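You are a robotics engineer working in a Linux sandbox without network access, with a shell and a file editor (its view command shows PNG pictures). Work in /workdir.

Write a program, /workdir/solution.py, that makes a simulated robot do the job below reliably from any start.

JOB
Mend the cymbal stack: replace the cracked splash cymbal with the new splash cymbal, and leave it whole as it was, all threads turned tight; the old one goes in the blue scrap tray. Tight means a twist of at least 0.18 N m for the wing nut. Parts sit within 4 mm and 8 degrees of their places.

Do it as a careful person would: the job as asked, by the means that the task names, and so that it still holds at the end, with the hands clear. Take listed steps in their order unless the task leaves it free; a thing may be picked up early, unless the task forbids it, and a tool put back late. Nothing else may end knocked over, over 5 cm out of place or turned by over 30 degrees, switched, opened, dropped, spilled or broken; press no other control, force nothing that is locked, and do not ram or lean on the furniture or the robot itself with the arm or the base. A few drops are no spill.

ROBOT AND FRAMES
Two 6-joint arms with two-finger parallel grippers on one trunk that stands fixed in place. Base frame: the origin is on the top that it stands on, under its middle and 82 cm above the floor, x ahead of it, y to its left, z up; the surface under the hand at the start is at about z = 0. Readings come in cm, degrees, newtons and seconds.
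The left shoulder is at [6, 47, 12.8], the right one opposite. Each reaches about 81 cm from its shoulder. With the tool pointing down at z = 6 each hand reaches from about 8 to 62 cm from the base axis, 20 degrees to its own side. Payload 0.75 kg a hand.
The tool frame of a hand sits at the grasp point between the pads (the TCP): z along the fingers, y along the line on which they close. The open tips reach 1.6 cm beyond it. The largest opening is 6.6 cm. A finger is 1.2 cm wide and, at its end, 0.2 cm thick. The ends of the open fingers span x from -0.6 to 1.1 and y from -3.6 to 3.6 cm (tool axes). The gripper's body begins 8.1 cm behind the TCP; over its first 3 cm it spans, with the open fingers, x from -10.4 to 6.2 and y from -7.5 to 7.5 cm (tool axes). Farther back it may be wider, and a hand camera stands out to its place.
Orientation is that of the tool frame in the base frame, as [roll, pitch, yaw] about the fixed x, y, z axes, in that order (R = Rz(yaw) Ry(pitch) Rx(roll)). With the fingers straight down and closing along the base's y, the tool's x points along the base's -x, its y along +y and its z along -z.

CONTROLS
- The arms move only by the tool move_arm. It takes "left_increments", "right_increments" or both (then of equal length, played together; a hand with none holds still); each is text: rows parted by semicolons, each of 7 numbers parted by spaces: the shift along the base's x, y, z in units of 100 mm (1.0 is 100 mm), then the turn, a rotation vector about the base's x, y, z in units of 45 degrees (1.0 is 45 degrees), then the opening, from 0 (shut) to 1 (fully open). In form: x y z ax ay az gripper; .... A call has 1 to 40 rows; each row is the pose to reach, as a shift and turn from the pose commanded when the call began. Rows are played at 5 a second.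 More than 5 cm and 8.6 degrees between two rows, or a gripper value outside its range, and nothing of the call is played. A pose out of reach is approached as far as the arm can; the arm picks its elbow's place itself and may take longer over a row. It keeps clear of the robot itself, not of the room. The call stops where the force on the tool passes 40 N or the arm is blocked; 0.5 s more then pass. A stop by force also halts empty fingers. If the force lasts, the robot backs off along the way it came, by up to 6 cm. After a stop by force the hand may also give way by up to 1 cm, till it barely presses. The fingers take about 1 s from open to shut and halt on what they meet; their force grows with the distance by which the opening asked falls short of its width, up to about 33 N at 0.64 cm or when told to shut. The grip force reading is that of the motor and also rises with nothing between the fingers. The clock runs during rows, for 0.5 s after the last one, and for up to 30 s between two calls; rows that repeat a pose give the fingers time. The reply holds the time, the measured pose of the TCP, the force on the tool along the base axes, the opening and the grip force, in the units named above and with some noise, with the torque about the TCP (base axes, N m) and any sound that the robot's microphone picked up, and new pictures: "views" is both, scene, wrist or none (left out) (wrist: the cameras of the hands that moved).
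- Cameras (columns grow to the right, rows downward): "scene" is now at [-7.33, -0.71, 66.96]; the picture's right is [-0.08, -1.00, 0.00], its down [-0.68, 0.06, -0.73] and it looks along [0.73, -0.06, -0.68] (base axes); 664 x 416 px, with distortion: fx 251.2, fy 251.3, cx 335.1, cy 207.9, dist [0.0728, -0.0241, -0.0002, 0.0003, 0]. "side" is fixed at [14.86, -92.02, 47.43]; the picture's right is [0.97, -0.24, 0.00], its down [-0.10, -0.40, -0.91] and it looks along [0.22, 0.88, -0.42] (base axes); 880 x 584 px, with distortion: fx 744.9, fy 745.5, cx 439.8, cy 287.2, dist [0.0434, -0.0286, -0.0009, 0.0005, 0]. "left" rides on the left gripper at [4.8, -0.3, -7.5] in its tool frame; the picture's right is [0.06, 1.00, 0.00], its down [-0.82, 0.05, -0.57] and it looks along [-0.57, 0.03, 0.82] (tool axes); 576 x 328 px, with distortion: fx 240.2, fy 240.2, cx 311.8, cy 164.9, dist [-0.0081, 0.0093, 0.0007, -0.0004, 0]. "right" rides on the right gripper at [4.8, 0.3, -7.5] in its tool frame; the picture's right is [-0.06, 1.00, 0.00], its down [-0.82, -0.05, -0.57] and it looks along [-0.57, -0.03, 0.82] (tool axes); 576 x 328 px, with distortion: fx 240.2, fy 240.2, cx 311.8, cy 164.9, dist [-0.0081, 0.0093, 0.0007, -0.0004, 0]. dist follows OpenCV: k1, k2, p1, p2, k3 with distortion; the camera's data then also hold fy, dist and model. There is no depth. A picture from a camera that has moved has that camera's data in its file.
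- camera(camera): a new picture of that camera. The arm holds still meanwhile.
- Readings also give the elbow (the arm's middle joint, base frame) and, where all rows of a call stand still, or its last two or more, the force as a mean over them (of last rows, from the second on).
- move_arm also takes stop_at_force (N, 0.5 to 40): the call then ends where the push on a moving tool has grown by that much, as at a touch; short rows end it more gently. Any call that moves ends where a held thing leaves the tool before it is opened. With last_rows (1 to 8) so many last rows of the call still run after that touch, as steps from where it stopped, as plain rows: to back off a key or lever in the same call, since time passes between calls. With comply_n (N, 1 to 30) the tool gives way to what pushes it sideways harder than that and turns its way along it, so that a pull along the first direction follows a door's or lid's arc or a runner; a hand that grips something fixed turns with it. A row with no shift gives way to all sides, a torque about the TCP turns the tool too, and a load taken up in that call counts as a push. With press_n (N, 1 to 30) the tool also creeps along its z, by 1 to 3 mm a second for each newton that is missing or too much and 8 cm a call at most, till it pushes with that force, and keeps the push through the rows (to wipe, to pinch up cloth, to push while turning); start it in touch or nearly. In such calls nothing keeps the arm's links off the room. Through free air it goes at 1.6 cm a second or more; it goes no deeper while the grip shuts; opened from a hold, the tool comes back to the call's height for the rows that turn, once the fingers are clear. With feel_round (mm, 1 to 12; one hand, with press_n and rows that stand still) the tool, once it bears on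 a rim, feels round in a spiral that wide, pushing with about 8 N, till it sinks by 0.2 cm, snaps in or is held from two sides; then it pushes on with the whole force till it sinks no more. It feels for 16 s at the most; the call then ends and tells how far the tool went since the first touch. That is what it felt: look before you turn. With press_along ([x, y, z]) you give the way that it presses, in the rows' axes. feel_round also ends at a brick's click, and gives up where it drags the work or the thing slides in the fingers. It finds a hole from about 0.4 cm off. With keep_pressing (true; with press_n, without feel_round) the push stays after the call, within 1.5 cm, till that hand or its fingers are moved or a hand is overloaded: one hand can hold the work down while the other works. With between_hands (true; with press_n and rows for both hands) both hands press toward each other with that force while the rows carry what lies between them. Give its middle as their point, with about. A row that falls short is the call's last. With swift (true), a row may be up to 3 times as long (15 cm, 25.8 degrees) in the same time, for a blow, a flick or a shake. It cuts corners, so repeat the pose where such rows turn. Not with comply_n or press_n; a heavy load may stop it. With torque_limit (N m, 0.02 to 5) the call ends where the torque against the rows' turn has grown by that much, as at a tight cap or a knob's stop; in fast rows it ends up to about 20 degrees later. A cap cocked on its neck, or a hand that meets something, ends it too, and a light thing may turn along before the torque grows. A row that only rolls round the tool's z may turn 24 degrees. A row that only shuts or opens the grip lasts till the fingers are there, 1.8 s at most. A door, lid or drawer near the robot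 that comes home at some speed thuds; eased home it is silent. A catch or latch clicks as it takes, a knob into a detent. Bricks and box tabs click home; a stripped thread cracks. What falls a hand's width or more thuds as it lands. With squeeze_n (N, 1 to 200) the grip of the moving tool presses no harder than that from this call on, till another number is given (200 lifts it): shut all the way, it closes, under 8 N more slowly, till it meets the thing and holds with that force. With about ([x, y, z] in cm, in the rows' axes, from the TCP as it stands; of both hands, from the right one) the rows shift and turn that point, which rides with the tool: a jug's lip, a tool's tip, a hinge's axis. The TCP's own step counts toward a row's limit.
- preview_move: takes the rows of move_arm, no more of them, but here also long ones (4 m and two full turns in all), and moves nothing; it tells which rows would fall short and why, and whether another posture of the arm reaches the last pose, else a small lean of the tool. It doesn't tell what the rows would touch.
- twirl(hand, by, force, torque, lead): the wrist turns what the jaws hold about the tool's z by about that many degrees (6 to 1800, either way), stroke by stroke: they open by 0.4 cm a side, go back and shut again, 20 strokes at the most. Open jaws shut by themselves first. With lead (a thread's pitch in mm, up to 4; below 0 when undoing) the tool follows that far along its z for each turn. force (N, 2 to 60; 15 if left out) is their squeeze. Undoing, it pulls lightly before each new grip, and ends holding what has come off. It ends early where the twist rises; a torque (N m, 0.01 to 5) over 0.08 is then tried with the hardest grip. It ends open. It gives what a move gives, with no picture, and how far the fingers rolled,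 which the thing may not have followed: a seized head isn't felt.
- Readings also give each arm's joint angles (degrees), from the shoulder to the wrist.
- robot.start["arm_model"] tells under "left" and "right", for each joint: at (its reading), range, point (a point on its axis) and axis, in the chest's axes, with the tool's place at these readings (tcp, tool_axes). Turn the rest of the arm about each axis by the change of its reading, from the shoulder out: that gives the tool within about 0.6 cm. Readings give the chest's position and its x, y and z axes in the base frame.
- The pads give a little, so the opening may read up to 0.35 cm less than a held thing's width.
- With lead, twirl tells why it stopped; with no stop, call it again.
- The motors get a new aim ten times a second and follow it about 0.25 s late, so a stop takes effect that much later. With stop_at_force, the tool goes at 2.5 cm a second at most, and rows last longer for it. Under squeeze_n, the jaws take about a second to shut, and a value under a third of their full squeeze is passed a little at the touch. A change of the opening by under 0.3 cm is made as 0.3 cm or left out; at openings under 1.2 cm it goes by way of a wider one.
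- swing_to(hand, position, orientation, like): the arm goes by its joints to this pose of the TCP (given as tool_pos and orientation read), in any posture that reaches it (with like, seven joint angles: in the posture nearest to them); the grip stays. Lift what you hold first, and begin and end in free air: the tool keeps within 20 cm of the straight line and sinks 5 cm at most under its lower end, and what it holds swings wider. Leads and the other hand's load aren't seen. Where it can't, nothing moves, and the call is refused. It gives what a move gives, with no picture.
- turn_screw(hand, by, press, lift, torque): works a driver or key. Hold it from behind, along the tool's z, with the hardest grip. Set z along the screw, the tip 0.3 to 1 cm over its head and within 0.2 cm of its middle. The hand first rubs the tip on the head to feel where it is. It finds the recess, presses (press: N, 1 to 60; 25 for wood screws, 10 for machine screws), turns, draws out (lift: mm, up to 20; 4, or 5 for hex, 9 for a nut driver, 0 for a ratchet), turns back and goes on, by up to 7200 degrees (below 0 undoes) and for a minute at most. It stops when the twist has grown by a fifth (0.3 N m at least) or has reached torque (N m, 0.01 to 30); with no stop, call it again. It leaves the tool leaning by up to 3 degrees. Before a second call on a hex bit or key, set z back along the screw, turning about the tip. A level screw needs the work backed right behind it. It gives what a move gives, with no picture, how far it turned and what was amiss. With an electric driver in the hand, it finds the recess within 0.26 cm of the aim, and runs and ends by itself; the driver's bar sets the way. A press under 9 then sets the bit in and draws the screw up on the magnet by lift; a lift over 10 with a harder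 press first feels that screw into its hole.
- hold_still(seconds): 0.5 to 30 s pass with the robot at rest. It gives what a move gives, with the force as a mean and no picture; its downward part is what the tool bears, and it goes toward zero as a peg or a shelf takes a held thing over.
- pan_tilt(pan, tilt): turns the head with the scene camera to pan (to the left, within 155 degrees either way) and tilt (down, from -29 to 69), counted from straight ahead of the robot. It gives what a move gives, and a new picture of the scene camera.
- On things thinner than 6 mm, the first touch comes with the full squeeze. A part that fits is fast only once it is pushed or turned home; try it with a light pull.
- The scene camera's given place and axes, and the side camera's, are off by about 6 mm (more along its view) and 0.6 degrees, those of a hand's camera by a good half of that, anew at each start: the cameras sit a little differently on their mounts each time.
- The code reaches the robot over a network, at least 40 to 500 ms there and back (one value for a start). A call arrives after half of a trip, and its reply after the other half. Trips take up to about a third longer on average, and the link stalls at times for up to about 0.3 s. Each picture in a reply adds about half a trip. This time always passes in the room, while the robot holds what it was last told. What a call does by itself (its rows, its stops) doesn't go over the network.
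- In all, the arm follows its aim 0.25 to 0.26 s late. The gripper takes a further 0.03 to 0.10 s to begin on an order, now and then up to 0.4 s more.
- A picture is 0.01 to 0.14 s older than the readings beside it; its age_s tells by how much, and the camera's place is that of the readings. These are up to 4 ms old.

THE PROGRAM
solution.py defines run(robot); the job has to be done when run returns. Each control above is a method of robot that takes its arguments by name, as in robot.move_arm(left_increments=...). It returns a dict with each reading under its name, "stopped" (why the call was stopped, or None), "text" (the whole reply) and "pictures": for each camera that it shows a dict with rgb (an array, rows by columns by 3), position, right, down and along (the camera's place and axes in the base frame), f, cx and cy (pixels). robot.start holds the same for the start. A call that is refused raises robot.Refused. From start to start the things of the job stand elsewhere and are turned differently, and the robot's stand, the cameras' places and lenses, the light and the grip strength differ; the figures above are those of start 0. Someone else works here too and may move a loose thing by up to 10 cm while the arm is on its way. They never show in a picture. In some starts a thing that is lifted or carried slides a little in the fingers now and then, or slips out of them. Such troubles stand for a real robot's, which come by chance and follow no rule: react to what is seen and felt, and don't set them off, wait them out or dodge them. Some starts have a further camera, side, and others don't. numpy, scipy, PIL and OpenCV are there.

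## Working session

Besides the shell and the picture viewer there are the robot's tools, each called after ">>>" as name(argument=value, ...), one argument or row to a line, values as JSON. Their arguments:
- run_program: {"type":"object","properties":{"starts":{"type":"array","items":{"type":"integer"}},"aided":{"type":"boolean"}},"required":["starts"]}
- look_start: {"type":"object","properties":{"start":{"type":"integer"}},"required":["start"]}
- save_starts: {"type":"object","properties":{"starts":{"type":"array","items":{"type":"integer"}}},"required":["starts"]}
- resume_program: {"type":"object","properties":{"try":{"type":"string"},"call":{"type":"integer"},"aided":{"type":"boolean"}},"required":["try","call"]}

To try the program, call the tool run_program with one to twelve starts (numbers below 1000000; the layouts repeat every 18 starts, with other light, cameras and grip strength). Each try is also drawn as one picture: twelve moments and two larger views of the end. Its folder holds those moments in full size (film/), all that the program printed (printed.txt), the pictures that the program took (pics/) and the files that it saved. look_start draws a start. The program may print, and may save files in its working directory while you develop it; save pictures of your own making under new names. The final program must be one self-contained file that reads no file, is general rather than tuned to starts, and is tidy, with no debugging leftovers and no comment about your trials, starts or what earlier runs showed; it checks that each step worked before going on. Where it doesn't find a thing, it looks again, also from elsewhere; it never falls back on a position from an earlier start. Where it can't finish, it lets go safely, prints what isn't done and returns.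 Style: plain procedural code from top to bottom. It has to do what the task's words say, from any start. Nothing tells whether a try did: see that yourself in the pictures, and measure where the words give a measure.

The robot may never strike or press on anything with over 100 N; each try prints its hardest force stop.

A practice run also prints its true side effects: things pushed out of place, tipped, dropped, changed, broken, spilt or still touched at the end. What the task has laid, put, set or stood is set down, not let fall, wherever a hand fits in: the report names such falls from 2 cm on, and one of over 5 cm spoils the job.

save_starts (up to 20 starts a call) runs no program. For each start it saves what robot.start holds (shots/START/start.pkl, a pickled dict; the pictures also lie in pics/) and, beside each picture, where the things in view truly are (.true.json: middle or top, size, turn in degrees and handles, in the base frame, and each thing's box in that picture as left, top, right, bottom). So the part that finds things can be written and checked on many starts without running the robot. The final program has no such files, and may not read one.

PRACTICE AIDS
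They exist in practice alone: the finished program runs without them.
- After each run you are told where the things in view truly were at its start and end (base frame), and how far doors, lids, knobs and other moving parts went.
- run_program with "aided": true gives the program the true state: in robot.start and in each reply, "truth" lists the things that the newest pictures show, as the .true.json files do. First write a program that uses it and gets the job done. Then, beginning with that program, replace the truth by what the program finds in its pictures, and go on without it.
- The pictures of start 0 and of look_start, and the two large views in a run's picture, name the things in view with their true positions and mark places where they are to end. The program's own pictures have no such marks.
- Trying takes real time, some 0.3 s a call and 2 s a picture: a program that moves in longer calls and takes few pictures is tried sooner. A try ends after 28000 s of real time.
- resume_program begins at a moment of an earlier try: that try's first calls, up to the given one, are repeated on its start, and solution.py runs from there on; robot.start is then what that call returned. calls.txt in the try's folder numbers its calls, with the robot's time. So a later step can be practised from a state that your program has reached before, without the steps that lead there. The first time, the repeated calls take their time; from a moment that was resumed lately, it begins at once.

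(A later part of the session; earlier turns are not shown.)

```bash
cd /workdir && cat src/d_see.py src/d_see_parts.py
```

```text
# ------------------------------------------------------------------------------------ seeing

def given_pose(picture):
    return pose_of(picture["position"], axes_from(picture["along"], np.asarray(picture["right"], float)))


def view_of(picture, pose):
    shade = picture["rgb"].astype(np.float32) / 255
    return SimpleNamespace(
        pose=pose, focal=np.array([picture["f"], picture.get("fy", picture["f"])]),
        middle=np.array([picture["cx"], picture["cy"]]), lens=np.asarray(picture.get("dist", np.zeros(5)), float),
        shade=cv2.GaussianBlur(shade, (0, 0), 0.7), light=cv2.GaussianBlur(shade ** 2.2, (0, 0), 0.7),
        covered=np.zeros(shade.shape[:2], np.uint8))


def project(view, points):
    x, y, z = np.moveaxis(carry(inverse(view.pose), points), -1, 0)
    x, y = x / np.maximum(z, 0.01), y / np.maximum(z, 0.01)
    k1, k2, p1, p2, k3 = view.lens
    r2 = np.minimum(x * x + y * y, 3.0)
    scale = 1 + r2 * (k1 + r2 * (k2 + r2 * k3))
    bent = [x * scale + 2 * p1 * x * y + p2 * (r2 + 2 * x * x), y * scale + p1 * (r2 + 2 * y * y) + 2 * p2 * x * y]
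    return np.stack(bent, axis=-1) * view.focal + view.middle


def cover(view, points, margin):
    """Marks the part of the picture that these points span as not to be used."""
    points = points[carry(inverse(view.pose), points)[:, 2] > 0.8]
    if len(points) > 2:
        hull = cv2.convexHull(np.clip(project(view, points), -3000, 3000).round().astype(np.int32))
        cv2.fillConvexPoly(view.covered, hull, 1)
        cv2.polylines(view.covered, [hull], True, 1, 2 * margin)


def cover_robot(cell, view, own=None):
    for arm in cell.arms.values():
        tool = true_tool(arm)
        for side in (1, -1):
            cover(view, carry(tool, finger_points(arm.width, side)), 4 if arm is own else 2)
        if arm is not own:
            cover(view, carry(tool, HAND_POINTS[:20]), 2)
            cover(view, carry(tool, HAND_POINTS[20:]), 2)
            joints = chain(arm, arm.angles)[1]
            box = 3.0 * np.array(list(product((-1, 1), repeat=3)))
            for first, last in ((1, 2), (2, 4)):
                cover(view, np.vstack([joints[first] + box, joints[last] + box]), 2)


def look(cell, name):
    """A new picture, with the camera's true pose as well as it is known."""
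    picture = cell.robot.camera(camera=name)["pictures"][name]
    arm = cell.arms.get(name)
    if arm:
        read = given_pose(picture) @ inverse(arm.mount)
        miss = difference(read, chain(arm, arm.angles)[0])
        slope = jacobian(arm, arm.angles)
        arm.angles = arm.angles + np.linalg.solve(slope.T @ slope + 0.01 * np.eye(6), slope.T @ miss)
        view = view_of(picture, true_camera(arm, arm.angles, arm.errors))
        view.angles = arm.angles
    else:
        view = view_of(picture, cell.head_error @ given_pose(picture))
    cover_robot(cell, view, arm)
    return view


def sample(image, pixels):
    flat = pixels.reshape(-1, 2).astype(np.float32)
    padded = np.vstack([flat, np.zeros((-len(flat) % 1000, 2), np.float32)]).reshape(-1, 1000, 2)
    values = cv2.remap(image, padded, None, cv2.INTER_LINEAR, borderMode=cv2.BORDER_CONSTANT)
    return values.reshape(len(padded) * 1000, -1)[:len(flat)].reshape(*pixels.shape[:-1], -1)


def in_sight(view, points):
    pixels = project(view, points)
    size = np.array(view.covered.shape[::-1])
    seen = ((pixels > 3) & (pixels < size - 4)).all(axis=-1) & (carry(inverse(view.pose), points)[..., 2] > 1)
    columns, rows = np.moveaxis(np.clip(pixels, 0, size - 1).round().astype(int), -1, 0)
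    return seen & (view.covered[rows, columns] == 0)


# An outline is an array of points on edges, each paired with a point a little farther along.

def ring(pose, radius, height=0.0, count=90):
    angles = np.linspace(0, 2 * np.pi, count, endpoint=False)[:, None] + [0, 0.01 / radius]
    return carry(pose, np.stack([radius * np.cos(angles), radius * np.sin(angles), height + 0 * angles], axis=-1))


def segment(first, last, count):
    first, last = np.asarray(first, float), np.asarray(last, float)
    shares = (np.arange(count)[:, None] + 0.5) / count + [0, 0.01 / np.linalg.norm(last - first)]
    return first + shares[..., None] * (last - first)


def rectangle(pose, size, height, count):
    x, y = size[0] / 2, size[1] / 2
    sides = [segment((x * s, -y * s, height), (x * s, y * s, height), count) for s in (1, -1)]
    sides += [segment((x * s, y * s, height), (-x * s, y * s, height), count) for s in (1, -1)]
    return carry(pose, np.vstack(sides))


def behind_disc(eye, points, pose, radius):
    eye, points = carry(inverse(pose), eye), carry(inverse(pose), points)
    share = -eye[2] / (points[:, 2] - eye[2] + 1e-9)
    hits = eye + share[:, None] * (points - eye)
    return (share > 0) & (share < 0.99) & (np.hypot(hits[:, 0], hits[:, 1]) < radius)


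def behind_solid(eye, points, solid):
    rate = (points - eye) @ solid.planes[:, :3].T
    share = -(solid.planes[:, :3] @ eye + solid.planes[:, 3] + 0.04) / (rate + 1e-12)
    return np.where(rate < 0, share, 0).max(axis=1) < np.minimum(np.where(rate < 0, 1, share).min(axis=1), 1)


def behind_part(eye, points, part, pose):
    if part.is_cymbal:
        return behind_disc(eye, points, pose, part.radius) | behind_disc(
            eye, points, pose @ pose_of(UP * 0.7 * part.height), 3.2)
    eye, points = carry(inverse(pose), eye), carry(inverse(pose), points)
    return np.any([behind_solid(eye, points, solid) for solid in part.solids], axis=0)


def unhidden(cell, view, outline, but=None):
    """Drops the points that lie behind a part."""
    for part in cell.parts:
        pose = pose_now(cell, part)
        if pose is not None and part is not but:
            outline = outline[~behind_part(view.pose[:3, 3], outline[:, 0], part, pose)]
    return outline


def silhouette(eye, solid):
    rays = solid.corners - eye
    flat = rays @ axes_from(rays.mean(axis=0), np.array([0.31, 0.57, 0.76]))
    loop = solid.corners[ConvexHull(flat[:, :2] / flat[:, 2:]).vertices]
    sides = np.roll(loop, 1, axis=0) - loop
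    lengths = np.linalg.norm(sides, axis=1)
    counts = 1 + (lengths / 0.25).astype(int)
    side = np.repeat(np.arange(len(loop)), counts)
    shares = (np.arange(len(side)) - (counts.cumsum() - counts)[side] + 0.5) / counts[side]
    return loop[side, None] + (shares[:, None] + [0, 0.01] / lengths[side, None])[..., None] * sides[side, None]


def outline_of(view, part, pose):
    """The edges that the part would show at this pose."""
    if part.is_cymbal:
        return ring(pose, part.radius, count=150)
    eye = carry(inverse(pose), view.pose[:3, 3])
    edges = np.vstack([silhouette(eye, solid) for solid in part.solids] + [part.creases])
    edges = edges[np.sort(np.unique((edges[:, 0] / 0.08).round(), axis=0, return_index=True)[1])]
    return carry(pose, edges[~behind_part(eye, edges[:, 0], part, np.eye(4))])


def holder_of(cell, part):
    return next((arm for arm in cell.arms.values() if arm.held is part), None)


def pose_now(cell, part):
    holder = holder_of(cell, part)
    return true_tool(holder) @ part.in_hand if holder else part.pose


def pixels_and_normals(view, outline):
    pixels = project(view, outline)
    along = pixels[..., 1, :] - pixels[..., 0, :]
    along /= np.linalg.norm(along, axis=-1, keepdims=True) + 1e-12
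    return pixels[..., 0, :], along[..., ::-1] * [1, -1]


def edge_directions(view, blur):
    """Per pixel, the doubled direction of the edge there, as a vector of length up to 1."""
    tone = cv2.GaussianBlur(np.log(view.shade + 0.08), (0, 0), blur)
    gx, gy = cv2.Sobel(tone, -1, 1, 0) / 8, cv2.Sobel(tone, -1, 0, 1) / 8
    energy = (gx * gx + gy * gy).sum(axis=2)
    gain = np.minimum(np.sqrt(energy) * blur / 0.12, 1) / (energy + 1e-9) * (view.covered == 0)
    return np.dstack([(gx * gx - gy * gy).sum(axis=2) * gain, 2 * (gx * gy).sum(axis=2) * gain]).astype(np.float32)


def agreement(field, pixels, normals):
    """How well outlines (along the last axis) lie on edges of their own direction."""
    (a, b), (x, y) = np.moveaxis(sample(field, pixels), -1, 0), np.moveaxis(normals, -1, 0)
    along, strength = a * (x * x - y * y) + b * 2 * x * y, np.sqrt(a * a + b * b)
    return (along + along * along / (strength + 1e-6) - 0.5 * strength).sum(-1)


def moved_points(points, changes, pivot):
    """The points after each of many small motions."""
    turns = np.radians(changes[:, 3:]).reshape(-1, *[1] * (points.ndim - 1), 3)
    once = np.cross(turns, points - pivot)
    return points + changes[:, :3].reshape(turns.shape) + once + np.cross(turns, once) / 2


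def search_outline(views, outline, spread, pivot):
    """The motion, among many likely ones, that lays the outline best on the edges in these pictures."""
    chance = np.random.default_rng(0)
    outline = outline[::max(1, len(outline) // 160)]
    root = np.linalg.cholesky(spread + 1e-8 * np.eye(6))
    draws = chance.normal(size=(2500, 6)) * 1.2
    for blur, width in ((3.5, 0.35), (2.5, 0.18), (2.0, 0.08), (1.5, 0)):
        moved = moved_points(outline, draws @ root.T, pivot)
        scores = sum(agreement(edge_directions(view, blur), *pixels_and_normals(view, moved)) for view in views)
        best = draws[np.argsort(0.1 * (draws ** 2).sum(axis=1) - scores)[:25]]
        draws = np.vstack([best, np.repeat(best, 24, axis=0) + chance.normal(size=(600, 6)) * width])
    return root @ best[0]


def likeness(view, points):
    """Per pixel, how near its tint is to the one that these points have."""
    tint = view.shade / (view.shade.sum(axis=2, keepdims=True) + 0.02)
    points = points[in_sight(view, points)]
    if len(points) < 5:
        return None
    off = tint - np.median(sample(tint, project(view, points)), axis=0)
    return cv2.erode(np.exp(-(off ** 2).sum(axis=2) / 0.06 ** 2), np.ones((3, 3)))


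def nearest_edges(view, pixels, normals, reach, own=None):
    """The offset along each normal to the best edge within reach, and that edge's contrast.

    With own, a picture of likeness, only edges count that have this tint on their inner side.
    """
    offsets = np.arange(-reach - 1, reach + 1.01, 0.5)
    line = pixels[:, None] + offsets[:, None] * normals[:, None]
    beside = normals[:, None, ::-1] * [1, -1]
    light = sum(sample(view.light, line + k * beside) for k in (-1.2, 0, 1.2)) / 3
    steps = np.linalg.norm(light[:, 2:] - light[:, :-2], axis=2)
    contrast = steps / (np.linalg.norm(light[:, 1:-1], axis=2) + 0.02)
    if own is not None:
        inward = normals * np.sign(((pixels.mean(axis=0) - pixels) * normals).sum(axis=1, keepdims=True))
        contrast *= np.minimum(0.1 + 2 * sample(own, line[:, 1:-1] + 3 * inward[:, None])[..., 0], 1)
    peak = (steps[:, 1:-1] >= steps[:, :-2]) & (steps[:, 1:-1] >= steps[:, 2:])
    merit = peak * (np.minimum(contrast, 0.2) + 0.1 * contrast)[:, 1:-1] * np.exp(-0.5 * (offsets[2:-2] / reach) ** 2)
    best, rows = merit.argmax(axis=1) + 1, np.arange(len(pixels))
    a, b, c = steps[rows, best - 1], steps[rows, best], steps[rows, best + 1]
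    fine = np.clip(0.25 * (a - c) / np.minimum(a - 2 * b + c, -1e-9), -0.5, 0.5)
    return offsets[best + 1] + fine, contrast[rows, best] * (merit.max(axis=1) > 0)


def fit_outline(view, outline, spread, pivot, search=True, own=None):
    """Moves the outline onto the picture's edges; spread is the covariance of likely motions.

    Returns the motion, the information that the picture gives on it, and the share and the
    number of the visible points that then lie on an edge.
    """
    change = search_outline([view], outline, spread, pivot) if search and len(outline) else np.zeros(6)
    prior = np.linalg.inv(spread + 1e-8 * np.eye(6))
    for reach, tolerance in ((5, 2.0), (4, 1.5), (3, 1.0), (2, 0.6), (2, 0.4), (2, 0.4), (2, 0.4)):
        moved = carry(nudge(change, pivot), outline)
        moved = moved[in_sight(view, moved[:, 0])]
        if len(moved) < 12:
            return SimpleNamespace(motion=np.eye(4), information=np.zeros((6, 6)), share=0.0, count=0, miss=1.0)
        pixels, normals = pixels_and_normals(view, moved)
        offsets, contrast = nearest_edges(view, pixels, normals, reach, own)
        nudged = project(view, moved_points(moved[:, 0], 1e-3 * np.eye(6), pivot + change[:3]))
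        slope = ((nudged - pixels) * normals).sum(axis=2).T / 1e-3
        step = np.zeros(6)
        for _ in range(4):
            weights = np.minimum(contrast / 0.1, 1) ** 2 / (1 + ((offsets - slope @ step) / tolerance) ** 2) / tolerance
            information = slope.T @ (weights[:, None] * slope)
            step = np.linalg.solve(information + prior, slope.T @ (weights * offsets) - prior @ change)
        change = change + step
    on_edge = (np.abs(offsets) < 0.9) & (contrast > 0.05)
    return SimpleNamespace(motion=nudge(change, pivot), information=information, share=on_edge.mean(),
                           count=on_edge.sum(), miss=np.minimum(np.abs(offsets), 1).mean())


def spread_of(*sizes, axes=np.eye(3)):
    turn = np.kron(np.eye(2), axes)
    return turn @ np.diag(np.array(sizes, float) ** 2) @ turn.T


# ------------------------------------------------------------------------------------- the parts

def solid_of(corners):
    return SimpleNamespace(corners=corners, planes=np.unique(ConvexHull(corners).equations.round(4), axis=0))


def drum(radius, low, high):
    count = 12 + 4 * int(radius * 4)
    return solid_of(np.vstack([ring(np.eye(4), radius, height, count)[:, 0] for height in (low, high)]))


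def circles(*sizes):
    return np.vstack([ring(np.eye(4), radius, height, 12 + 4 * int(radius * 4)) for radius, height in sizes])


def cymbal(name, shape, seat):
    rings = ((1, 0, 18), (0.65, 0.3, 12), (0.3, 0.6, 6), (0.01, 1, 1))
    hull = np.vstack([ring(np.eye(4), out * shape.radius, up * shape.height, count)[:, 0] for out, up, count in rings])
    return SimpleNamespace(name=name, seat=seat, hull=hull, corners=hull, is_cymbal=True, entry=shape.height - 0.1,
                           **vars(shape))


def small_part(name, seat, solids, creases, squeeze):
    corners = np.vstack([solid.corners for solid in solids])
    radius, height = np.hypot(corners[:, 0], corners[:, 1]).max(), corners[:, 2].max()
    hull = np.vstack([ring(np.eye(4), radius, z, 6)[:, 0] for z in np.linspace(0, height, 4)])
    return SimpleNamespace(name=name, seat=seat, hull=hull, corners=corners, is_cymbal=False, entry=0.0, radius=radius,
                           height=height, solids=solids, creases=creases, squeeze=squeeze)


def squashed(part, share):
    """The soft part as it looks when it is pressed to this share of its width."""
    solids = [solid_of(solid.corners * [1, share, 1]) for solid in part.solids]
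    return small_part(part.name, part.seat, solids, part.creases * [1, share, 1], part.squeeze)


def set_up_parts(cell):
    """A part's frame has its origin under its middle and z along its hole; the nut's wings lie along y."""
    wings = [solid_of(np.array(list(product((-0.22, 0.22), (0.83 * y, 2.57 * y), (0.88, 2.7))))) for y in (1, -1)]
    cell.nut = small_part("wing nut", NUT_SEAT, [drum(1.6, 0, 0.5), drum(0.9, 0.5, 2.1)] + wings,
                          circles((0.9, 2.1), (0.435, 2.1), (1.6, 0.5), (1.6, 0), (0.435, 0)), squeeze=200)
    cell.felt = small_part("red felt", FELT_SEAT, [drum(1.7, 0, 2.4)],
                           circles((1.7, 0), (1.7, 2.4), (0.56, 0), (0.56, 2.4)), squeeze=2.5)
    cell.bell = cymbal("bell cymbal", BELL, BELL_RIM)
    cell.cracked = cymbal("cracked splash", SPLASH, SPLASH_RIM)
    cell.new = cymbal("new splash", SPLASH, SPLASH_RIM)
    cell.parts = [cell.nut, cell.bell, cell.felt, cell.cracked, cell.new]
    cell.order = [cell.new, cell.felt, cell.bell, cell.nut]
    cell.tight = False


def on_board(cell, x, y, z):
    return cell.board @ pose_of((x, y, z))


def on_stand(cell, height):
    return on_board(cell, *cell.stand, height)


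def lay_out(cell, board):
    """Puts all things where they belong on a board with this pose."""
    cell.board, cell.stand = board, np.zeros(2)
    cell.tray = on_board(cell, *TRAY_MIDDLE, 0)
    for part in cell.parts:
        part.pose = on_board(cell, *NEW_PEG, NEW_RIM) if part is cell.new else on_stand(cell, part.seat)
        part.last_pose = part.pose


def middle_of(part, pose):
    return carry(pose, UP * part.height / 2)


def entry_of(cell, part):
    """Where the rod enters the part, counted from the rod's foot."""
    return carry(inverse(on_stand(cell, 0)) @ pose_now(cell, part), UP * part.entry)


def round_rod(cell, part):
    x, y, z = entry_of(cell, part)
    return np.hypot(x, y) < 0.7 and 5 < z < ROD_TOP - 0.4


def on_rod(cell, part):
    return part.pose is not None and round_rod(cell, part)


def stack_of(cell):
    return sorted((part for part in cell.parts if on_rod(cell, part)), key=lambda part: part.seat)


def move_stand(cell, shift):
    """Notes that the loose stand has shifted on the board, with all that is on its rod."""
    trace("STAND", cell.stand, shift)  #dev
    stack, cell.stand = stack_of(cell), cell.stand + shift
    for part in stack:
        part.pose = shifted(part.pose, -cell.board[:3, :2] @ entry_of(cell, part)[:2])


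def lean_of(part):
    return angle_between(part.pose[:3, 2], UP)


def is_askew(part):
    return part.is_cymbal and lean_of(part) > ASKEW


def in_tray(cell, part):
    if part.pose is None:
        return False
    pose = inverse(cell.tray) @ part.pose
    return np.abs(pose[:2, 3]).max() < 5 and pose[2, 3] < TRAY_FLOOR + 0.7 and angle_between(pose[:3, 2], UP) < 5


def is_stray(cell, part):
    """Tells whether a cymbal has fallen, or the nut or the felt has come to rest on a cymbal or in the tray."""
    if part.pose is None or on_rod(cell, part):
        return False
    if not part.is_cymbal:
        return floor_under(cell, middle_of(part, part.pose)) > MAT_TOP
    if part is cell.new:
        return np.linalg.norm(carry(inverse(cell.board) @ part.pose, UP * part.entry)[:2] - NEW_PEG) > 1.2
    return part is cell.bell or not in_tray(cell, part)
```

```bash
cd /workdir && cat src/e_learn.py src/h_nut.py; cat build.py
```

```text
# ----------------------------------------------------- finding the board, learning the arms' errors

def mat_outline(cell):
    return rectangle(on_board(cell, *MAT_MIDDLE, 0), MAT_SIZE, MAT_TOP - 0.08, 28)


def landmarks(cell, view):
    """The edges of the mat and the rims of the cymbals that rest at known places."""
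    mat = mat_outline(cell)
    mat = mat[~behind_disc(view.pose[:3, 3], mat[:, 0], cell.tray @ pose_of(UP * TRAY_TOP), 13.5)]
    rims = [ring(part.pose, part.radius) for part in resting_cymbals(cell)]
    return unhidden(cell, view, np.vstack([mat] + rims))


def find_board_in(cell, view):
    """Looks for the stack's two rims on a grid of places, then for the board's turn about them."""
    field = edge_directions(view, 2.0)
    rims = np.vstack([ring(np.eye(4), BELL.radius, BELL_RIM, 30), ring(np.eye(4), SPLASH.radius, SPLASH_RIM, 30)])
    places = np.array(list(product(np.arange(12, 60, 0.7), np.arange(-35, 35, 0.7), [0.0])))
    scores = agreement(field, *pixels_and_normals(view, rims + places[:, None, None]))
    guesses = []
    for _ in range(4):
        place = places[scores.argmax()]
        scores[np.linalg.norm(places - place, axis=1) < 4] = -np.inf
        for yaw in np.arange(-45, 45, 1.0):
            lay_out(cell, pose_of(place, rotation(UP * yaw)))
            guesses.append((agreement(field, *pixels_and_normals(view, landmarks(cell, view))), cell.board))
    lay_out(cell, max(guesses, key=lambda guess: guess[0])[1])
    fit = fit_outline(view, landmarks(cell, view), spread_of(0.6, 0.6, 0.6, 0.6, 0.6, 1.0), cell.board[:3, 3])
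    if fit.share < 0.6 or fit.count < 150:
        return False
    seen = fit.motion @ cell.board
    levelling = turning(np.degrees(cross(seen[:3, 2], UP)), view.pose[:3, 3])
    cell.head_error = shifted(levelling, -UP * (levelling @ seen)[2, 3])
    lay_out(cell, cell.head_error @ seen)
    view.pose = cell.head_error @ view.pose
    return True


def find_board(cell):
    for pan, tilt in ((0, 55), (15, 50), (-15, 50), (0, 42), (0, 65)):
        take_readings(cell, cell.robot.pan_tilt(pan=pan, tilt=tilt))
        cell.head_error = np.eye(4)
        view = cell.first_view = look(cell, "scene")
        cell.mast_top = view.pose[:3, 3] - [2, 0, 0]
        if find_board_in(cell, view):
            return
    raise Unfinished("the cymbal stack was not found")


def camera_slope(arm, angles, pivot):
    """How the camera moves with each of the arm's errors, as a motion about the pivot."""
    back = inverse(true_camera(arm, angles, arm.errors))
    return np.column_stack([change_of(true_camera(arm, angles, arm.errors + 1e-3 * e) @ back, pivot) / 1e-3
                            for e in np.eye(len(ERROR_SIZE))])


# What a single picture's pose may differ by from the arm's model.
JITTER = spread_of(0.04, 0.04, 0.04, 0.08, 0.08, 0.08)


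def refit_errors(arm):
    for _ in range(3):
        information, pull = np.diag(ERROR_SIZE ** -2.0), -arm.errors / ERROR_SIZE ** 2
        for angles, camera, pivot, weight in arm.sightings:
            miss = change_of(camera @ inverse(true_camera(arm, angles, arm.errors)), pivot)
            slope = camera_slope(arm, angles, pivot)
            trust = 1 / (1 + miss @ weight @ miss / 40) if len(arm.sightings) > 3 else 1
            information += trust * slope.T @ weight @ slope
            pull += trust * slope.T @ weight @ miss
        arm.errors, arm.spread = arm.errors + np.linalg.solve(information, pull), np.linalg.inv(information)


def learn_from(cell, arm, view):
    """Fits a hand camera's picture to the landmarks and improves the arm's model with it."""
    pivot = true_tool(arm, view.angles)[:3, 3]
    slope = camera_slope(arm, view.angles, pivot)
    spread = slope @ arm.spread @ slope.T + 16 * JITTER
    for stage in range(2):
        fit = fit_outline(view, landmarks(cell, view), spread * (1, 4)[stage], pivot, search=stage == 0)
        if fit.share < 0.65 or fit.count < 80:
            view.pose = true_camera(arm, view.angles, arm.errors)
            print("rejected", fit.share, fit.count)  #dev
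            return False
        view.pose = inverse(fit.motion) @ view.pose
    weight = np.linalg.inv(np.linalg.inv(fit.information + 1e-3 * np.eye(6)) + JITTER)
    trace("learn", arm.name, miss=change_of(view.pose @ inverse(true_camera(arm, view.angles, arm.errors)), pivot), share=fit.share, count=fit.count)  #dev
    arm.sightings.append((view.angles, view.pose, pivot, weight))
    refit_errors(arm)
    return True


def aimed_at(target, axes, distance, aside=20.0):
    """The tool pose with these axes whose camera sees the target above the fingertips."""
    sight = axes @ [-np.sin(np.radians(aside)), 0, np.cos(np.radians(aside))]
    return pose_of(target - distance * sight - axes @ [4.8, 0, -7.5], axes)


def rest_pose(arm):
    return pose_of((24, 37 * arm.side, 30), tool_axes(0, 90, 0))


def learn_arm(cell, arm):
    """Looks at the cymbals from many postures, like those that the work needs."""
    stack = on_board(cell, 0, 0, 7)[:3, 3]
    outward = azimuth_of(stack - arm.points[0])
    inward = -90 * arm.side
    beside = on_board(cell, *(NEW_PEG if arm.side > 0 else (0, -8)), 5)[:3, 3]
    stations = [(stack, (outward, 75, 0), 30), (stack, (outward, 85, 100), 22), (stack, (outward, 85, -100), 22),
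                (stack, (inward, 55, 90), 24), (stack, (inward, 30, 90 * -arm.side), 28),
                (beside, (inward, 40, 90 * -arm.side), 26), (beside, (inward, 45, 90 * arm.side), 24),
                (stack, (inward, 35, 90 * arm.side), 24), (stack, (outward, 60, 160), 24),
                (stack, (outward + 40 * arm.side, 65, 0), 22)]
    for target, (azimuth, pitch, roll), distance in stations:
        for farther, lean in product((0, 4, 8), (0, -12, 12, -25)):
            pose = aimed_at(target, tool_axes(azimuth, pitch + lean, roll), distance + farther)
            if room_at(cell, arm, pose) > 3.5:
                travel(cell, arm, pose)
                learn_from(cell, arm, look(cell, arm.name))
                break
    if len(arm.sightings) < 5:
        raise Unfinished(f"the {arm.name} hand's camera does not make out the cymbals")


# ------------------------------------------------------------------------------- turning the nut

# For long turns the half-open fingers work like a spanner: each pushes one wing round, so they do
# not drag the loose stand about. They meet the wings this many degrees before lining up with them.
SPANNER_WIDTH, SPANNER_LAG = 3.1, 45


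def nut_arm(cell):
    return min(cell.arms.values(), key=lambda arm: np.linalg.norm(cell.board[:3, 3] - arm.points[0]))


def wing_angle(cell, arm, direction, lag=0):
    """The hand's turn, clockwise from straight out, at which it meets the wings with most travel left."""
    turn = azimuth_of(cell.nut.pose[:3, 3] - arm.points[0]) - azimuth_of(cell.nut.pose[:3, 0])
    return direction * ((direction * turn - lag + 90) % 180 - 90)


def over_nut(cell, arm, turn, rise):
    place = cell.nut.pose[:3, 3] + UP * rise
    return pose_of(place, tool_axes(azimuth_of(place - arm.points[0]) - turn, 90, 0))


def see_nut_on_rod(cell, arm):
    """Brings the open hand over the nut and measures where it is and how its wings stand."""
    nut = cell.nut
    travel(cell, arm, over_nut(cell, arm, wing_angle(cell, arm, 1), 7), 1.0)
    view, pose = look(cell, arm.name), nut.pose
    guesses = [pose @ turning(UP * spin) for spin in range(0, 180, 30)]
    fit = fit_part(cell, view, nut, guesses, spread_of(0.3, 0.3, 0.02, 0.5, 0.5, 10))
    if fit.good:
        fit.pose[2, 3] = pose[2, 3]
    else:
        fit = fit_part(cell, view, nut, poses_on_rod(cell, nut), spread_of(0.3, 0.3, 0.2, 0.5, 0.5, 10))
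    note(cell, "again", view, nut, fit.pose)  #dev
    if not fit.good:
        nut.pose = None
        raise Missed("the wing nut is not seen on the rod")
    shift = carry(inverse(on_stand(cell, 0)), fit.pose[:3, 3])[:2]
    if np.linalg.norm(shift) > 0.15:
        move_stand(cell, shift)
    nut.pose = pose_of(fit.pose[:3, 3], rotation(UP * azimuth_of(fit.pose[:3, 0])))


def place_hand(cell, arm, pose):
    """Turns the open hand and sets it at a pose round the nut."""
    if not arm.in_step:
        get_in_step(cell, arm)
    angles = angles_for(arm, pose)
    if angles is None:
        raise Unfinished("the wing nut is out of reach")
    roll_hand(cell, arm, twist_of(arm, angles) - twist_of(arm), 20)
    if np.linalg.norm(true_tool(arm)[:3, 3] - pose[:3, 3]) > 0.6:
        glide(cell, arm, pose, step=0.6)
    settle(cell, arm, pose, (0.1, 0.1, 0.25))


def turn_nut(cell, arm, angle, step, slack=0.0, **options):
    """Rolls the hand, clockwise from above, and keeps track of the nut. Returns how far the nut went."""
    before = twist_of(arm)
    roll_hand(cell, arm, angle, step, **options)
    turned = twist_of(arm) - before
    turned -= np.clip(turned, -slack, slack)
    cell.nut.pose = cell.nut.pose @ shifted(turning(-UP * turned), -UP * THREAD_PITCH * turned / 360)
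    trace("turn", angle, turned, "%.3f" % cell.nut.pose[2, 3], true_tool(arm)[:3, 3] - cell.nut.pose[:3, 3], arm.width, "T", cell.reply[arm.name + "_ft_torque"][2], "F", arm.force[2], cell.reply["stopped"])  #dev
    return abs(turned)


def spin_nut(cell, arm, direction):
    """Turns the nut on by up to half a turn. Tells whether it ran freely."""
    first = wing_angle(cell, arm, direction, SPANNER_LAG) - 20 * direction
    middle = over_nut(cell, arm, 0, 2.8) @ pose_of((-0.15, 0, 0))
    place_hand(cell, arm, middle @ turning(UP * first))
    set_fingers(cell, arm, SPANNER_WIDTH / 6.6, squeeze_n=200)
    angle = 105 * direction - first
    free = turn_nut(cell, arm, angle, 15, 20, torque_limit=0.25) > abs(angle) - 30
    set_fingers(cell, arm, 1.0)
    return free


def grip_wings(cell, arm, direction, rise=2.2):
    place_hand(cell, arm, over_nut(cell, arm, wing_angle(cell, arm, direction), rise))
    set_fingers(cell, arm, 0.0, squeeze_n=cell.nut.squeeze)
    if not 4.8 < arm.width < 5.5:
        leave_nut(cell, arm)
        raise Missed("the fingers missed the nut's wings")


def leave_nut(cell, arm):
    set_fingers(cell, arm, 1.0)
    glide(cell, arm, shifted(true_tool(arm), UP * 5), step=0.7)


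def brace(cell, arm, rise):
    """Aims the hand this far above the nut that it grips, so that it pulls or presses with some newtons."""
    if not arm.in_step:
        get_in_step(cell, arm)
    command = arm.angles - droop(arm, arm.angles) + np.linalg.solve(jacobian(arm, arm.angles), [0, 0, rise, 0, 0, 0])
    send_rows(cell, arm, [(arm.command + command) / 2, command, command], 0.0)


def turn_pressing(cell, arm, angle):
    """Turns the nut while pressing on it, which steadies the stand and eases the thread."""
    grip_wings(cell, arm, np.sign(angle))
    brace(cell, arm, -0.5)
    return turn_nut(cell, arm, angle, 4, torque_limit=0.4)


def draw_off_nut(cell, arm):
    """Pulls lightly at the nut and lifts it off the rod. If it does not come, it is let down again."""
    grip_wings(cell, arm, -1, rise=1.2)
    nut, tool = cell.nut, true_tool(arm)
    glide(cell, arm, shifted(tool, UP * 1.3), step=0.25)
    trace("pull", true_tool(arm)[2, 3] - tool[2, 3], arm.force)  #dev
    if true_tool(arm)[2, 3] < tool[2, 3] + 0.6:
        glide(cell, arm, shifted(tool, -UP * 0.3), step=0.25)
        set_fingers(cell, arm, 1.0)
        return False
    nut.pose[2, 3] = NUT_SEAT + THREAD_LENGTH
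    note_held(arm, nut, inverse(tool) @ nut.pose)
    glide(cell, arm, shifted(tool, UP * (ROD_TOP + 2.5 - NUT_SEAT - THREAD_LENGTH)), step=0.3)
    see_held(cell, arm)
    return True


def unscrew_nut(cell, arm):
    """Turns the nut up to the end of its thread and takes it off."""
    see_nut_on_rod(cell, arm)
    cell.tight, easy = False, cell.nut.pose[2, 3] > NUT_SEAT + 0.1
    for _ in range(30):
        if easy:
            easy = spin_nut(cell, arm, -1)
        else:
            easy = turn_pressing(cell, arm, -60) > 50 and cell.nut.pose[2, 3] > NUT_SEAT
            set_fingers(cell, arm, 1.0)
        if cell.nut.pose[2, 3] > NUT_SEAT + THREAD_LENGTH + 0.09 and draw_off_nut(cell, arm):
            return
    leave_nut(cell, arm)
    raise Missed("the wing nut does not come loose")


def twist_borne(cell, arm, direction):
    """Tries to turn the gripped nut by a few degrees. Returns the twist that this took."""
    turned, twist = 0.0, 0.0
    for _ in range(8):
        turned += turn_nut(cell, arm, (1.0 if twist > 0.2 else 2.0) * direction, 2, rests=2)
        twist = direction * cell.reply[arm.name + "_ft_torque"][2]
        if twist > FIRM + 0.03 or turned > 2.5:
            break
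    return twist


def nut_is_firm(cell, arm):
    """A tight nut resists both ways. It is drawn up for this test, as pressing on it eases its thread."""
    brace(cell, arm, 0.35)
    firm = twist_borne(cell, arm, -1) > FIRM and twist_borne(cell, arm, 1) > FIRM
    trace("FIRM", "%.3f" % cell.nut.pose[2, 3], firm, arm.force[2])  #dev
    brace(cell, arm, 0)
    set_fingers(cell, arm, 1.0)
    return firm


def ease_off_nut(cell, arm):
    """Two turns back let the stack spring up, so that the nut can bed down on it anew."""
    for _ in range(4):
        spin_nut(cell, arm, -1)
    leave_nut(cell, arm)


def tighten_nut(cell, arm):
    """Spins the nut down to the stack, then turns it on in short strokes until it is firm twice running."""
    stand_by(cell, other_arm(cell, arm))
    see_nut_on_rod(cell, arm)
    if cell.nut.pose[2, 3] > NUT_SEAT + 0.08:
        while cell.nut.pose[2, 3] > NUT_SEAT + 0.08 and spin_nut(cell, arm, 1):
            pass
        leave_nut(cell, arm)
        where(cell, "down")  #dev
        see_nut_on_rod(cell, arm)
    firm = 0
    while firm < 2 and cell.nut.pose[2, 3] > NUT_SEAT - 0.4:
        stalled = turn_pressing(cell, arm, 15 if firm else 45) < 10
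        firm = firm + 1 if nut_is_firm(cell, arm) else 0
        where(cell, "stroke")  #dev
        if stalled and not firm:
            ease_off_nut(cell, arm)
            raise Missed("the wing nut caught before it was tight")
    leave_nut(cell, arm)
    cell.tight = firm == 2
    if not cell.tight:
        raise Unfinished("the wing nut does not get tight")


"""build.py job.py [final]: joins src/a..y and the given run part into solution.py"""
import sys, glob, re
parts=[open(f).read() for f in sorted(glob.glob('/workdir/src/[a-y]_*.py'))]+[open(sys.argv[1]).read()]
text=''.join(parts)
if len(sys.argv)>2:
    text=''.join(l for l in text.splitlines(True) if not l.rstrip().endswith('#dev'))
else:
    text=text.replace('import numpy as np\n','import numpy as np\nimport sys; sys.path.insert(0,"/workdir")\nfrom devtrace import *\n',1)
open('/workdir/solution.py' if len(sys.argv)<4 else sys.argv[3],'w').write(text)
```

```bash
cd /workdir && python build.py src/z_run.py final && python chk.py; awk 'length>120' solution.py | wc -l; grep -n -i -E "trace|#dev|note\(|checkpoint|open\(|pickle|truth|start [0-9]|trial" solution.py; wc -l solution.py; python -c "import solution"; cp solution.py old/final_086.py
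```

```text
unused: []
lines 2234 long [] False
0
2234 solution.py
```

>>> run_program(
  starts=[194,195,196,197,198,199,200,201,202,203,204,205],
)

```text
start 194: the program ran to its end; ended at 1125 s after 487 calls; force stops 0; side effects: none; picture: runs/086_start194/film.png
truly, at the start (base frame, cm): new splash cymbal middle [34.3, 31.0, 5.4], turned -90.0 degrees; bell cymbal middle [33.3, 5.0, 10.0], turned -90.0 degrees; wing nut middle [33.3, 5.0, 12.4], turned -90.0 degrees; cracked splash cymbal middle [33.3, 5.0, 7.2], turned -90.0 degrees; scrap top [30.8, -20.0, 1.2], turned -90.0 degrees; cymbal stand middle [33.3, 5.0, 6.9], turned -90.0 degrees; cymbal board middle [30.8, 4.5, 3.8], turned -90.0 degrees; blue scrap tray middle [30.8, -20.0, 2.2], turned -90.0 degrees; cymbal leaflet middle [57.3, 10.2, 13.3], turned -89.0 degrees
truly, at the end (base frame, cm): new splash cymbal middle [33.2, 5.2, 7.2], turned -98.0 degrees; bell cymbal middle [33.2, 5.0, 10.0], turned -77.0 degrees; wing nut middle [33.3, 5.0, 12.3], turned 136.0 degrees; cracked splash cymbal middle [29.2, -19.4, 2.4], turned -103.0 degrees; scrap top [30.8, -20.0, 1.2], turned -90.0 degrees; blue scrap tray middle [30.8, -20.0, 2.2], turned -90.0 degrees; cymbal stand middle [33.3, 5.0, 6.9], turned -90.0 degrees; cymbal board middle [30.8, 4.5, 3.8], turned -90.0 degrees
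Done: the new splash is on the stack, the wing nut is tight, the cracked splash is in the tray.

start 195: the program ran to its end; ended at 1066 s after 479 calls; force stops 0; side effects: none; picture: runs/086_start195/film.png
truly, at the start (base frame, cm): new splash cymbal middle [39.3, 21.0, 5.4], turned -90.0 degrees; bell cymbal middle [38.3, -5.0, 10.0], turned -90.0 degrees; wing nut middle [38.3, -5.0, 12.4], turned -90.0 degrees; cracked splash cymbal middle [38.3, -5.0, 7.2], turned -90.0 degrees; scrap top [35.8, -30.0, 1.2], turned -90.0 degrees; cymbal stand middle [38.3, -5.0, 6.9], turned -90.0 degrees; cymbal board middle [35.8, -5.5, 3.8], turned -90.0 degrees; blue scrap tray middle [35.8, -30.0, 2.2], turned -90.0 degrees; cymbal leaflet middle [63.4, 2.6, 13.3], turned -90.0 degrees
truly, at the end (base frame, cm): new splash cymbal middle [38.2, -4.9, 7.2], turned -89.0 degrees; thick felt middle [38.4, -5.0, 9.5], turned -148.0 degrees; bell cymbal middle [38.3, -5.1, 10.0], turned -90.0 degrees; wing nut middle [38.3, -5.0, 12.3], turned 53.0 degrees; cracked splash cymbal middle [37.3, -29.2, 2.4], turned -76.0 degrees; scrap top [35.8, -30.0, 1.2], turned -90.0 degrees; blue scrap tray middle [35.8, -30.0, 2.2], turned -90.0 degrees
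Done: the new splash is on the stack, the wing nut is tight, the cracked splash is in the tray.

start 196: the program ran to its end; ended at 1038 s after 465 calls; force stops 0; side effects: none; picture: runs/086_start196/film.png
truly, at the start (base frame, cm): new splash cymbal middle [34.3, 21.0, 5.4], turned -90.0 degrees; bell cymbal middle [33.3, -5.0, 10.0], turned -90.0 degrees; wing nut middle [33.3, -5.0, 12.4], turned -90.0 degrees; cracked splash cymbal middle [33.3, -5.0, 7.2], turned -90.0 degrees; scrap top [30.8, -30.0, 1.2], turned -90.0 degrees; cymbal stand middle [33.3, -5.0, 6.9], turned -90.0 degrees; blue scrap tray middle [30.8, -30.0, 2.2], turned -90.0 degrees; cymbal board middle [30.8, -5.5, 3.8], turned -90.0 degrees; cymbal leaflet middle [57.7, -3.8, 13.3], turned -92.0 degrees
truly, at the end (base frame, cm): new splash cymbal middle [33.3, -4.8, 7.2], turned -53.0 degrees; thick felt middle [33.4, -5.0, 9.5], turned -163.0 degrees; bell cymbal middle [33.3, -5.0, 10.0], turned -83.0 degrees; wing nut middle [33.4, -4.9, 12.3], turned 60.0 degrees; cracked splash cymbal middle [32.2, -29.8, 2.4], turned -67.0 degrees; scrap top [30.9, -29.9, 1.2], turned -90.0 degrees; blue scrap tray middle [30.9, -29.9, 2.2], turned -90.0 degrees; cymbal stand middle [33.4, -4.9, 6.9], turned -90.0 degrees; cymbal board middle [30.8, -5.5, 3.8], turned -90.0 degrees
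Setback: the wing nut is not where it was.
Done: the new splash is on the stack, the wing nut is tight, the cracked splash is in the tray.

start 197: the program ran to its end; ended at 1012 s after 457 calls; force stops 0; side effects: none; picture: runs/086_start197/film.png
truly, at the start (base frame, cm): new splash cymbal middle [34.3, 31.0, 5.4], turned -90.0 degrees; bell cymbal middle [33.3, 5.0, 10.0], turned -90.0 degrees; wing nut middle [33.3, 5.0, 12.4], turned -90.0 degrees; cracked splash cymbal middle [33.3, 5.0, 7.2], turned -90.0 degrees; scrap top [30.8, -20.0, 1.2], turned -90.0 degrees; blue scrap tray middle [30.8, -20.0, 2.2], turned -90.0 degrees; cymbal stand middle [33.3, 5.0, 6.9], turned -90.0 degrees; cymbal board middle [30.8, 4.5, 3.8], turned -90.0 degrees; cymbal leaflet middle [56.4, 4.1, 13.3], turned -90.0 degrees
truly, at the end (base frame, cm): new splash cymbal middle [33.3, 5.1, 7.2], turned -77.0 degrees; bell cymbal middle [33.3, 4.9, 10.0], turned -77.0 degrees; wing nut middle [33.3, 5.0, 12.3], turned 123.0 degrees; cracked splash cymbal middle [29.3, -19.2, 2.4], turned -105.0 degrees; scrap top [30.8, -20.0, 1.2], turned -90.0 degrees; blue scrap tray middle [30.8, -20.0, 2.2], turned -90.0 degrees; cymbal stand middle [33.3, 5.0, 6.9], turned -90.0 degrees; cymbal board middle [30.8, 4.5, 3.8], turned -90.0 degrees
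Done: the new splash is on the stack, the wing nut is tight, the cracked splash is in the tray.

start 198: the program ran to its end; ended at 942 s after 450 calls; force stops 0; side effects: none; picture: runs/086_start198/film.png
truly, at the start (base frame, cm): new splash cymbal middle [39.3, 16.0, 5.4], turned -90.0 degrees; bell cymbal middle [38.3, -10.0, 10.0], turned -90.0 degrees; wing nut middle [38.3, -10.0, 12.4], turned -90.0 degrees; cracked splash cymbal middle [38.3, -10.0, 7.2], turned -90.0 degrees; scrap top [35.8, -35.0, 1.2], turned -90.0 degrees; cymbal stand middle [38.3, -10.0, 6.9], turned -90.0 degrees; cymbal board middle [35.8, -10.5, 3.8], turned -90.0 degrees; blue scrap tray middle [35.8, -35.0, 2.2], turned -90.0 degrees; cymbal leaflet middle [61.7, -15.8, 13.3], turned -88.0 degrees
truly, at the end (base frame, cm): new splash cymbal middle [38.1, -10.1, 7.2], turned -101.0 degrees; thick felt middle [38.1, -10.1, 9.5], turned -136.0 degrees; bell cymbal middle [38.1, -10.2, 10.0], turned -141.0 degrees; wing nut middle [38.2, -10.1, 12.3], turned 52.0 degrees; cracked splash cymbal middle [34.3, -34.3, 2.4], turned -102.0 degrees; scrap top [35.8, -35.0, 1.2], turned -90.0 degrees; blue scrap tray middle [35.8, -35.0, 2.2], turned -90.0 degrees; cymbal stand middle [38.2, -10.1, 6.9], turned -90.0 degrees; cymbal board middle [35.8, -10.5, 3.8], turned -90.0 degrees
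Done: the new splash is on the stack, the wing nut is tight, the cracked splash is in the tray.

start 199: the program ran to its end; ended at 987 s after 455 calls; force stops 0; side effects: none; picture: runs/086_start199/film.png
truly, at the start (base frame, cm): new splash cymbal middle [39.3, 36.0, 5.4], turned -90.0 degrees; bell cymbal middle [38.3, 10.0, 10.0], turned -90.0 degrees; wing nut middle [38.3, 10.0, 12.4], turned -90.0 degrees; cracked splash cymbal middle [38.3, 10.0, 7.2], turned -90.0 degrees; scrap top [35.8, -15.0, 1.2], turned -90.0 degrees; blue scrap tray middle [35.8, -15.0, 2.2], turned -90.0 degrees; cymbal stand middle [38.3, 10.0, 6.9], turned -90.0 degrees; cymbal board middle [35.8, 9.5, 3.8], turned -90.0 degrees; cymbal leaflet middle [62.7, 6.3, 13.3], turned -89.0 degrees
truly, at the end (base frame, cm): new splash cymbal middle [38.1, 10.1, 7.2], turned -111.0 degrees; bell cymbal middle [38.1, 10.0, 10.0], turned -78.0 degrees; wing nut middle [38.3, 10.0, 12.3], turned 132.0 degrees; cracked splash cymbal middle [37.2, -15.0, 2.4], turned -64.0 degrees; scrap top [35.8, -15.0, 1.2], turned -90.0 degrees; blue scrap tray middle [35.8, -15.0, 2.2], turned -90.0 degrees; cymbal stand middle [38.3, 10.0, 6.9], turned -90.0 degrees; cymbal board middle [35.8, 9.5, 3.8], turned -90.0 degrees
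Done: the new splash is on the stack, the wing nut is tight, the cracked splash is in the tray.

start 200: the program ran to its end; ended at 970 s after 466 calls; force stops 0; side effects: none; picture: runs/086_start200/film.png
truly, at the start (base frame, cm): new splash cymbal middle [29.3, 26.0, 5.4], turned -90.0 degrees; bell cymbal middle [28.3, 0.0, 10.0], turned -90.0 degrees; wing nut middle [28.3, 0.0, 12.4], turned -90.0 degrees; cracked splash cymbal middle [28.3, 0.0, 7.2], turned -90.0 degrees; scrap top [25.8, -25.0, 1.2], turned -90.0 degrees; cymbal stand middle [28.3, 0.0, 6.9], turned -90.0 degrees; cymbal board middle [25.8, -0.5, 3.8], turned -90.0 degrees; blue scrap tray middle [25.8, -25.0, 2.2], turned -90.0 degrees; cymbal leaflet middle [52.1, -0.6, 13.3], turned -90.0 degrees
truly, at the end (base frame, cm): new splash cymbal middle [28.2, 0.2, 7.2], turned -75.0 degrees; bell cymbal middle [28.1, 0.0, 10.0], turned -75.0 degrees; wing nut middle [28.3, 0.1, 12.3], turned 117.0 degrees; cracked splash cymbal middle [27.3, -25.6, 2.4], turned -55.0 degrees; scrap top [25.8, -25.0, 1.2], turned -90.0 degrees; blue scrap tray middle [25.8, -25.0, 2.2], turned -90.0 degrees
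Done: the new splash is on the stack, the wing nut is tight, the cracked splash is in the tray.

start 201: the program ran to its end; ended at 1063 s after 461 calls; force stops 0; side effects: none; picture: runs/086_start201/film.png
truly, at the start (base frame, cm): new splash cymbal middle [39.3, 21.0, 5.4], turned -90.0 degrees; bell cymbal middle [38.3, -5.0, 10.0], turned -90.0 degrees; wing nut middle [38.3, -5.0, 12.4], turned -90.0 degrees; cracked splash cymbal middle [38.3, -5.0, 7.2], turned -90.0 degrees; scrap top [35.8, -30.0, 1.2], turned -90.0 degrees; cymbal stand middle [38.3, -5.0, 6.9], turned -90.0 degrees; cymbal board middle [35.8, -5.5, 3.8], turned -90.0 degrees; blue scrap tray middle [35.8, -30.0, 2.2], turned -90.0 degrees; cymbal leaflet middle [62.1, -7.3, 13.3], turned -87.0 degrees
truly, at the end (base frame, cm): new splash cymbal middle [38.2, -4.9, 7.2], turned -89.0 degrees; thick felt middle [38.3, -5.0, 9.5], turned -145.0 degrees; bell cymbal middle [38.3, -5.1, 10.0], turned -94.0 degrees; wing nut middle [38.3, -5.0, 12.3], turned 54.0 degrees; cracked splash cymbal middle [34.4, -29.2, 2.4], turned -104.0 degrees; scrap top [35.8, -30.0, 1.2], turned -90.0 degrees; blue scrap tray middle [35.8, -30.0, 2.2], turned -90.0 degrees; cymbal stand middle [38.3, -5.0, 6.9], turned -90.0 degrees
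Done: the new splash is on the stack, the wing nut is tight, the cracked splash is in the tray.

start 202: the program ran to its end; ended at 943 s after 455 calls; force stops 0; side effects: none; picture: runs/086_start202/film.png
truly, at the start (base frame, cm): new splash cymbal middle [29.3, 26.0, 5.4], turned -90.0 degrees; bell cymbal middle [28.3, 0.0, 10.0], turned -90.0 degrees; wing nut middle [28.3, 0.0, 12.4], turned -90.0 degrees; cracked splash cymbal middle [28.3, 0.0, 7.2], turned -90.0 degrees; scrap top [25.8, -25.0, 1.2], turned -90.0 degrees; cymbal stand middle [28.3, 0.0, 6.9], turned -90.0 degrees; blue scrap tray middle [25.8, -25.0, 2.2], turned -90.0 degrees; cymbal board middle [25.8, -0.5, 3.8], turned -90.0 degrees; cymbal leaflet middle [52.8, 3.1, 13.3], turned -92.0 degrees
truly, at the end (base frame, cm): new splash cymbal middle [28.2, 0.1, 7.2], turned -44.0 degrees; thick felt middle [28.3, 0.0, 9.5], turned 138.0 degrees; bell cymbal middle [28.3, -0.1, 10.0], turned -77.0 degrees; wing nut middle [28.3, 0.0, 12.3], turned 68.0 degrees; cracked splash cymbal middle [27.2, -26.3, 2.4], turned -54.0 degrees; scrap top [25.8, -25.0, 1.2], turned -90.0 degrees; blue scrap tray middle [25.8, -25.0, 2.2], turned -90.0 degrees
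Done: the new splash is on the stack, the wing nut is tight, the cracked splash is in the tray.

start 203: the program ran to its end; ended at 968 s after 458 calls; force stops 0; side effects: none; picture: runs/086_start203/film.png
truly, at the start (base frame, cm): new splash cymbal middle [29.3, 26.0, 5.4], turned -90.0 degrees; bell cymbal middle [28.3, 0.0, 10.0], turned -90.0 degrees; wing nut middle [28.3, 0.0, 12.4], turned -90.0 degrees; cracked splash cymbal middle [28.3, 0.0, 7.2], turned -90.0 degrees; scrap top [25.8, -25.0, 1.2], turned -90.0 degrees; cymbal leaflet middle [51.4, 3.1, 13.3], turned -89.0 degrees; cymbal stand middle [28.3, 0.0, 6.9], turned -90.0 degrees; cymbal board middle [25.8, -0.5, 3.8], turned -90.0 degrees; blue scrap tray middle [25.8, -25.0, 2.2], turned -90.0 degrees
truly, at the end (base frame, cm): new splash cymbal middle [28.2, 0.1, 7.2], turned -66.0 degrees; thick felt middle [28.3, 0.0, 9.5], turned 137.0 degrees; bell cymbal middle [28.3, -0.1, 10.0], turned -76.0 degrees; wing nut middle [28.3, 0.0, 12.3], turned 63.0 degrees; cracked splash cymbal middle [27.2, -24.6, 2.4], turned -63.0 degrees; scrap top [25.8, -25.0, 1.2], turned -90.0 degrees; blue scrap tray middle [25.8, -25.0, 2.2], turned -90.0 degrees
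Done: the new splash is on the stack, the wing nut is tight, the cracked splash is in the tray.

start 204: the program ran to its end; ended at 1038 s after 479 calls; force stops 0; side effects: none; picture: runs/086_start204/film.png
truly, at the start (base frame, cm): new splash cymbal middle [29.3, 26.0, 5.4], turned -90.0 degrees; bell cymbal middle [28.3, 0.0, 10.0], turned -90.0 degrees; wing nut middle [28.3, 0.0, 12.4], turned -90.0 degrees; cracked splash cymbal middle [28.3, 0.0, 7.2], turned -90.0 degrees; scrap top [25.8, -25.0, 1.2], turned -90.0 degrees; cymbal leaflet middle [51.3, -0.6, 13.3], turned -89.0 degrees; cymbal stand middle [28.3, 0.0, 6.9], turned -90.0 degrees; cymbal board middle [25.8, -0.5, 3.8], turned -90.0 degrees; blue scrap tray middle [25.8, -25.0, 2.2], turned -90.0 degrees
truly, at the end (base frame, cm): new splash cymbal middle [28.2, 0.1, 7.2], turned -75.0 degrees; thick felt middle [28.2, -0.1, 9.5], turned -174.0 degrees; bell cymbal middle [28.2, -0.2, 10.0], turned -78.0 degrees; wing nut middle [28.3, -0.1, 12.3], turned 28.0 degrees; cracked splash cymbal middle [27.2, -24.7, 2.4], turned -70.0 degrees; scrap top [25.9, -25.0, 1.2], turned -90.0 degrees; blue scrap tray middle [25.9, -25.0, 2.2], turned -90.0 degrees
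Done: the new splash is on the stack, the wing nut is tight, the cracked splash is in the tray.

start 205: the program ran to its end; ended at 1014 s after 475 calls; force stops 0; side effects: none; picture: runs/086_start205/film.png
truly, at the start (base frame, cm): new splash cymbal middle [29.3, 26.0, 5.4], turned -90.0 degrees; bell cymbal middle [28.3, 0.0, 10.0], turned -90.0 degrees; wing nut middle [28.3, 0.0, 12.4], turned -90.0 degrees; cracked splash cymbal middle [28.3, 0.0, 7.2], turned -90.0 degrees; scrap top [25.8, -25.0, 1.2], turned -90.0 degrees; blue scrap tray middle [25.8, -25.0, 2.2], turned -90.0 degrees; cymbal stand middle [28.3, 0.0, 6.9], turned -90.0 degrees; cymbal leaflet middle [52.1, -7.0, 13.3], turned -90.0 degrees; cymbal board middle [25.8, -0.5, 3.8], turned -90.0 degrees
truly, at the end (base frame, cm): new splash cymbal middle [28.2, 0.2, 7.2], turned -74.0 degrees; bell cymbal middle [28.2, 0.0, 10.0], turned -78.0 degrees; wing nut middle [28.3, 0.0, 12.3], turned 120.0 degrees; cracked splash cymbal middle [27.2, -24.6, 2.4], turned -62.0 degrees; scrap top [25.8, -25.0, 1.2], turned -90.0 degrees; blue scrap tray middle [25.8, -25.0, 2.2], turned -90.0 degrees
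Done: the new splash is on the stack, the wing nut is tight, the cracked splash is in the tray.
```

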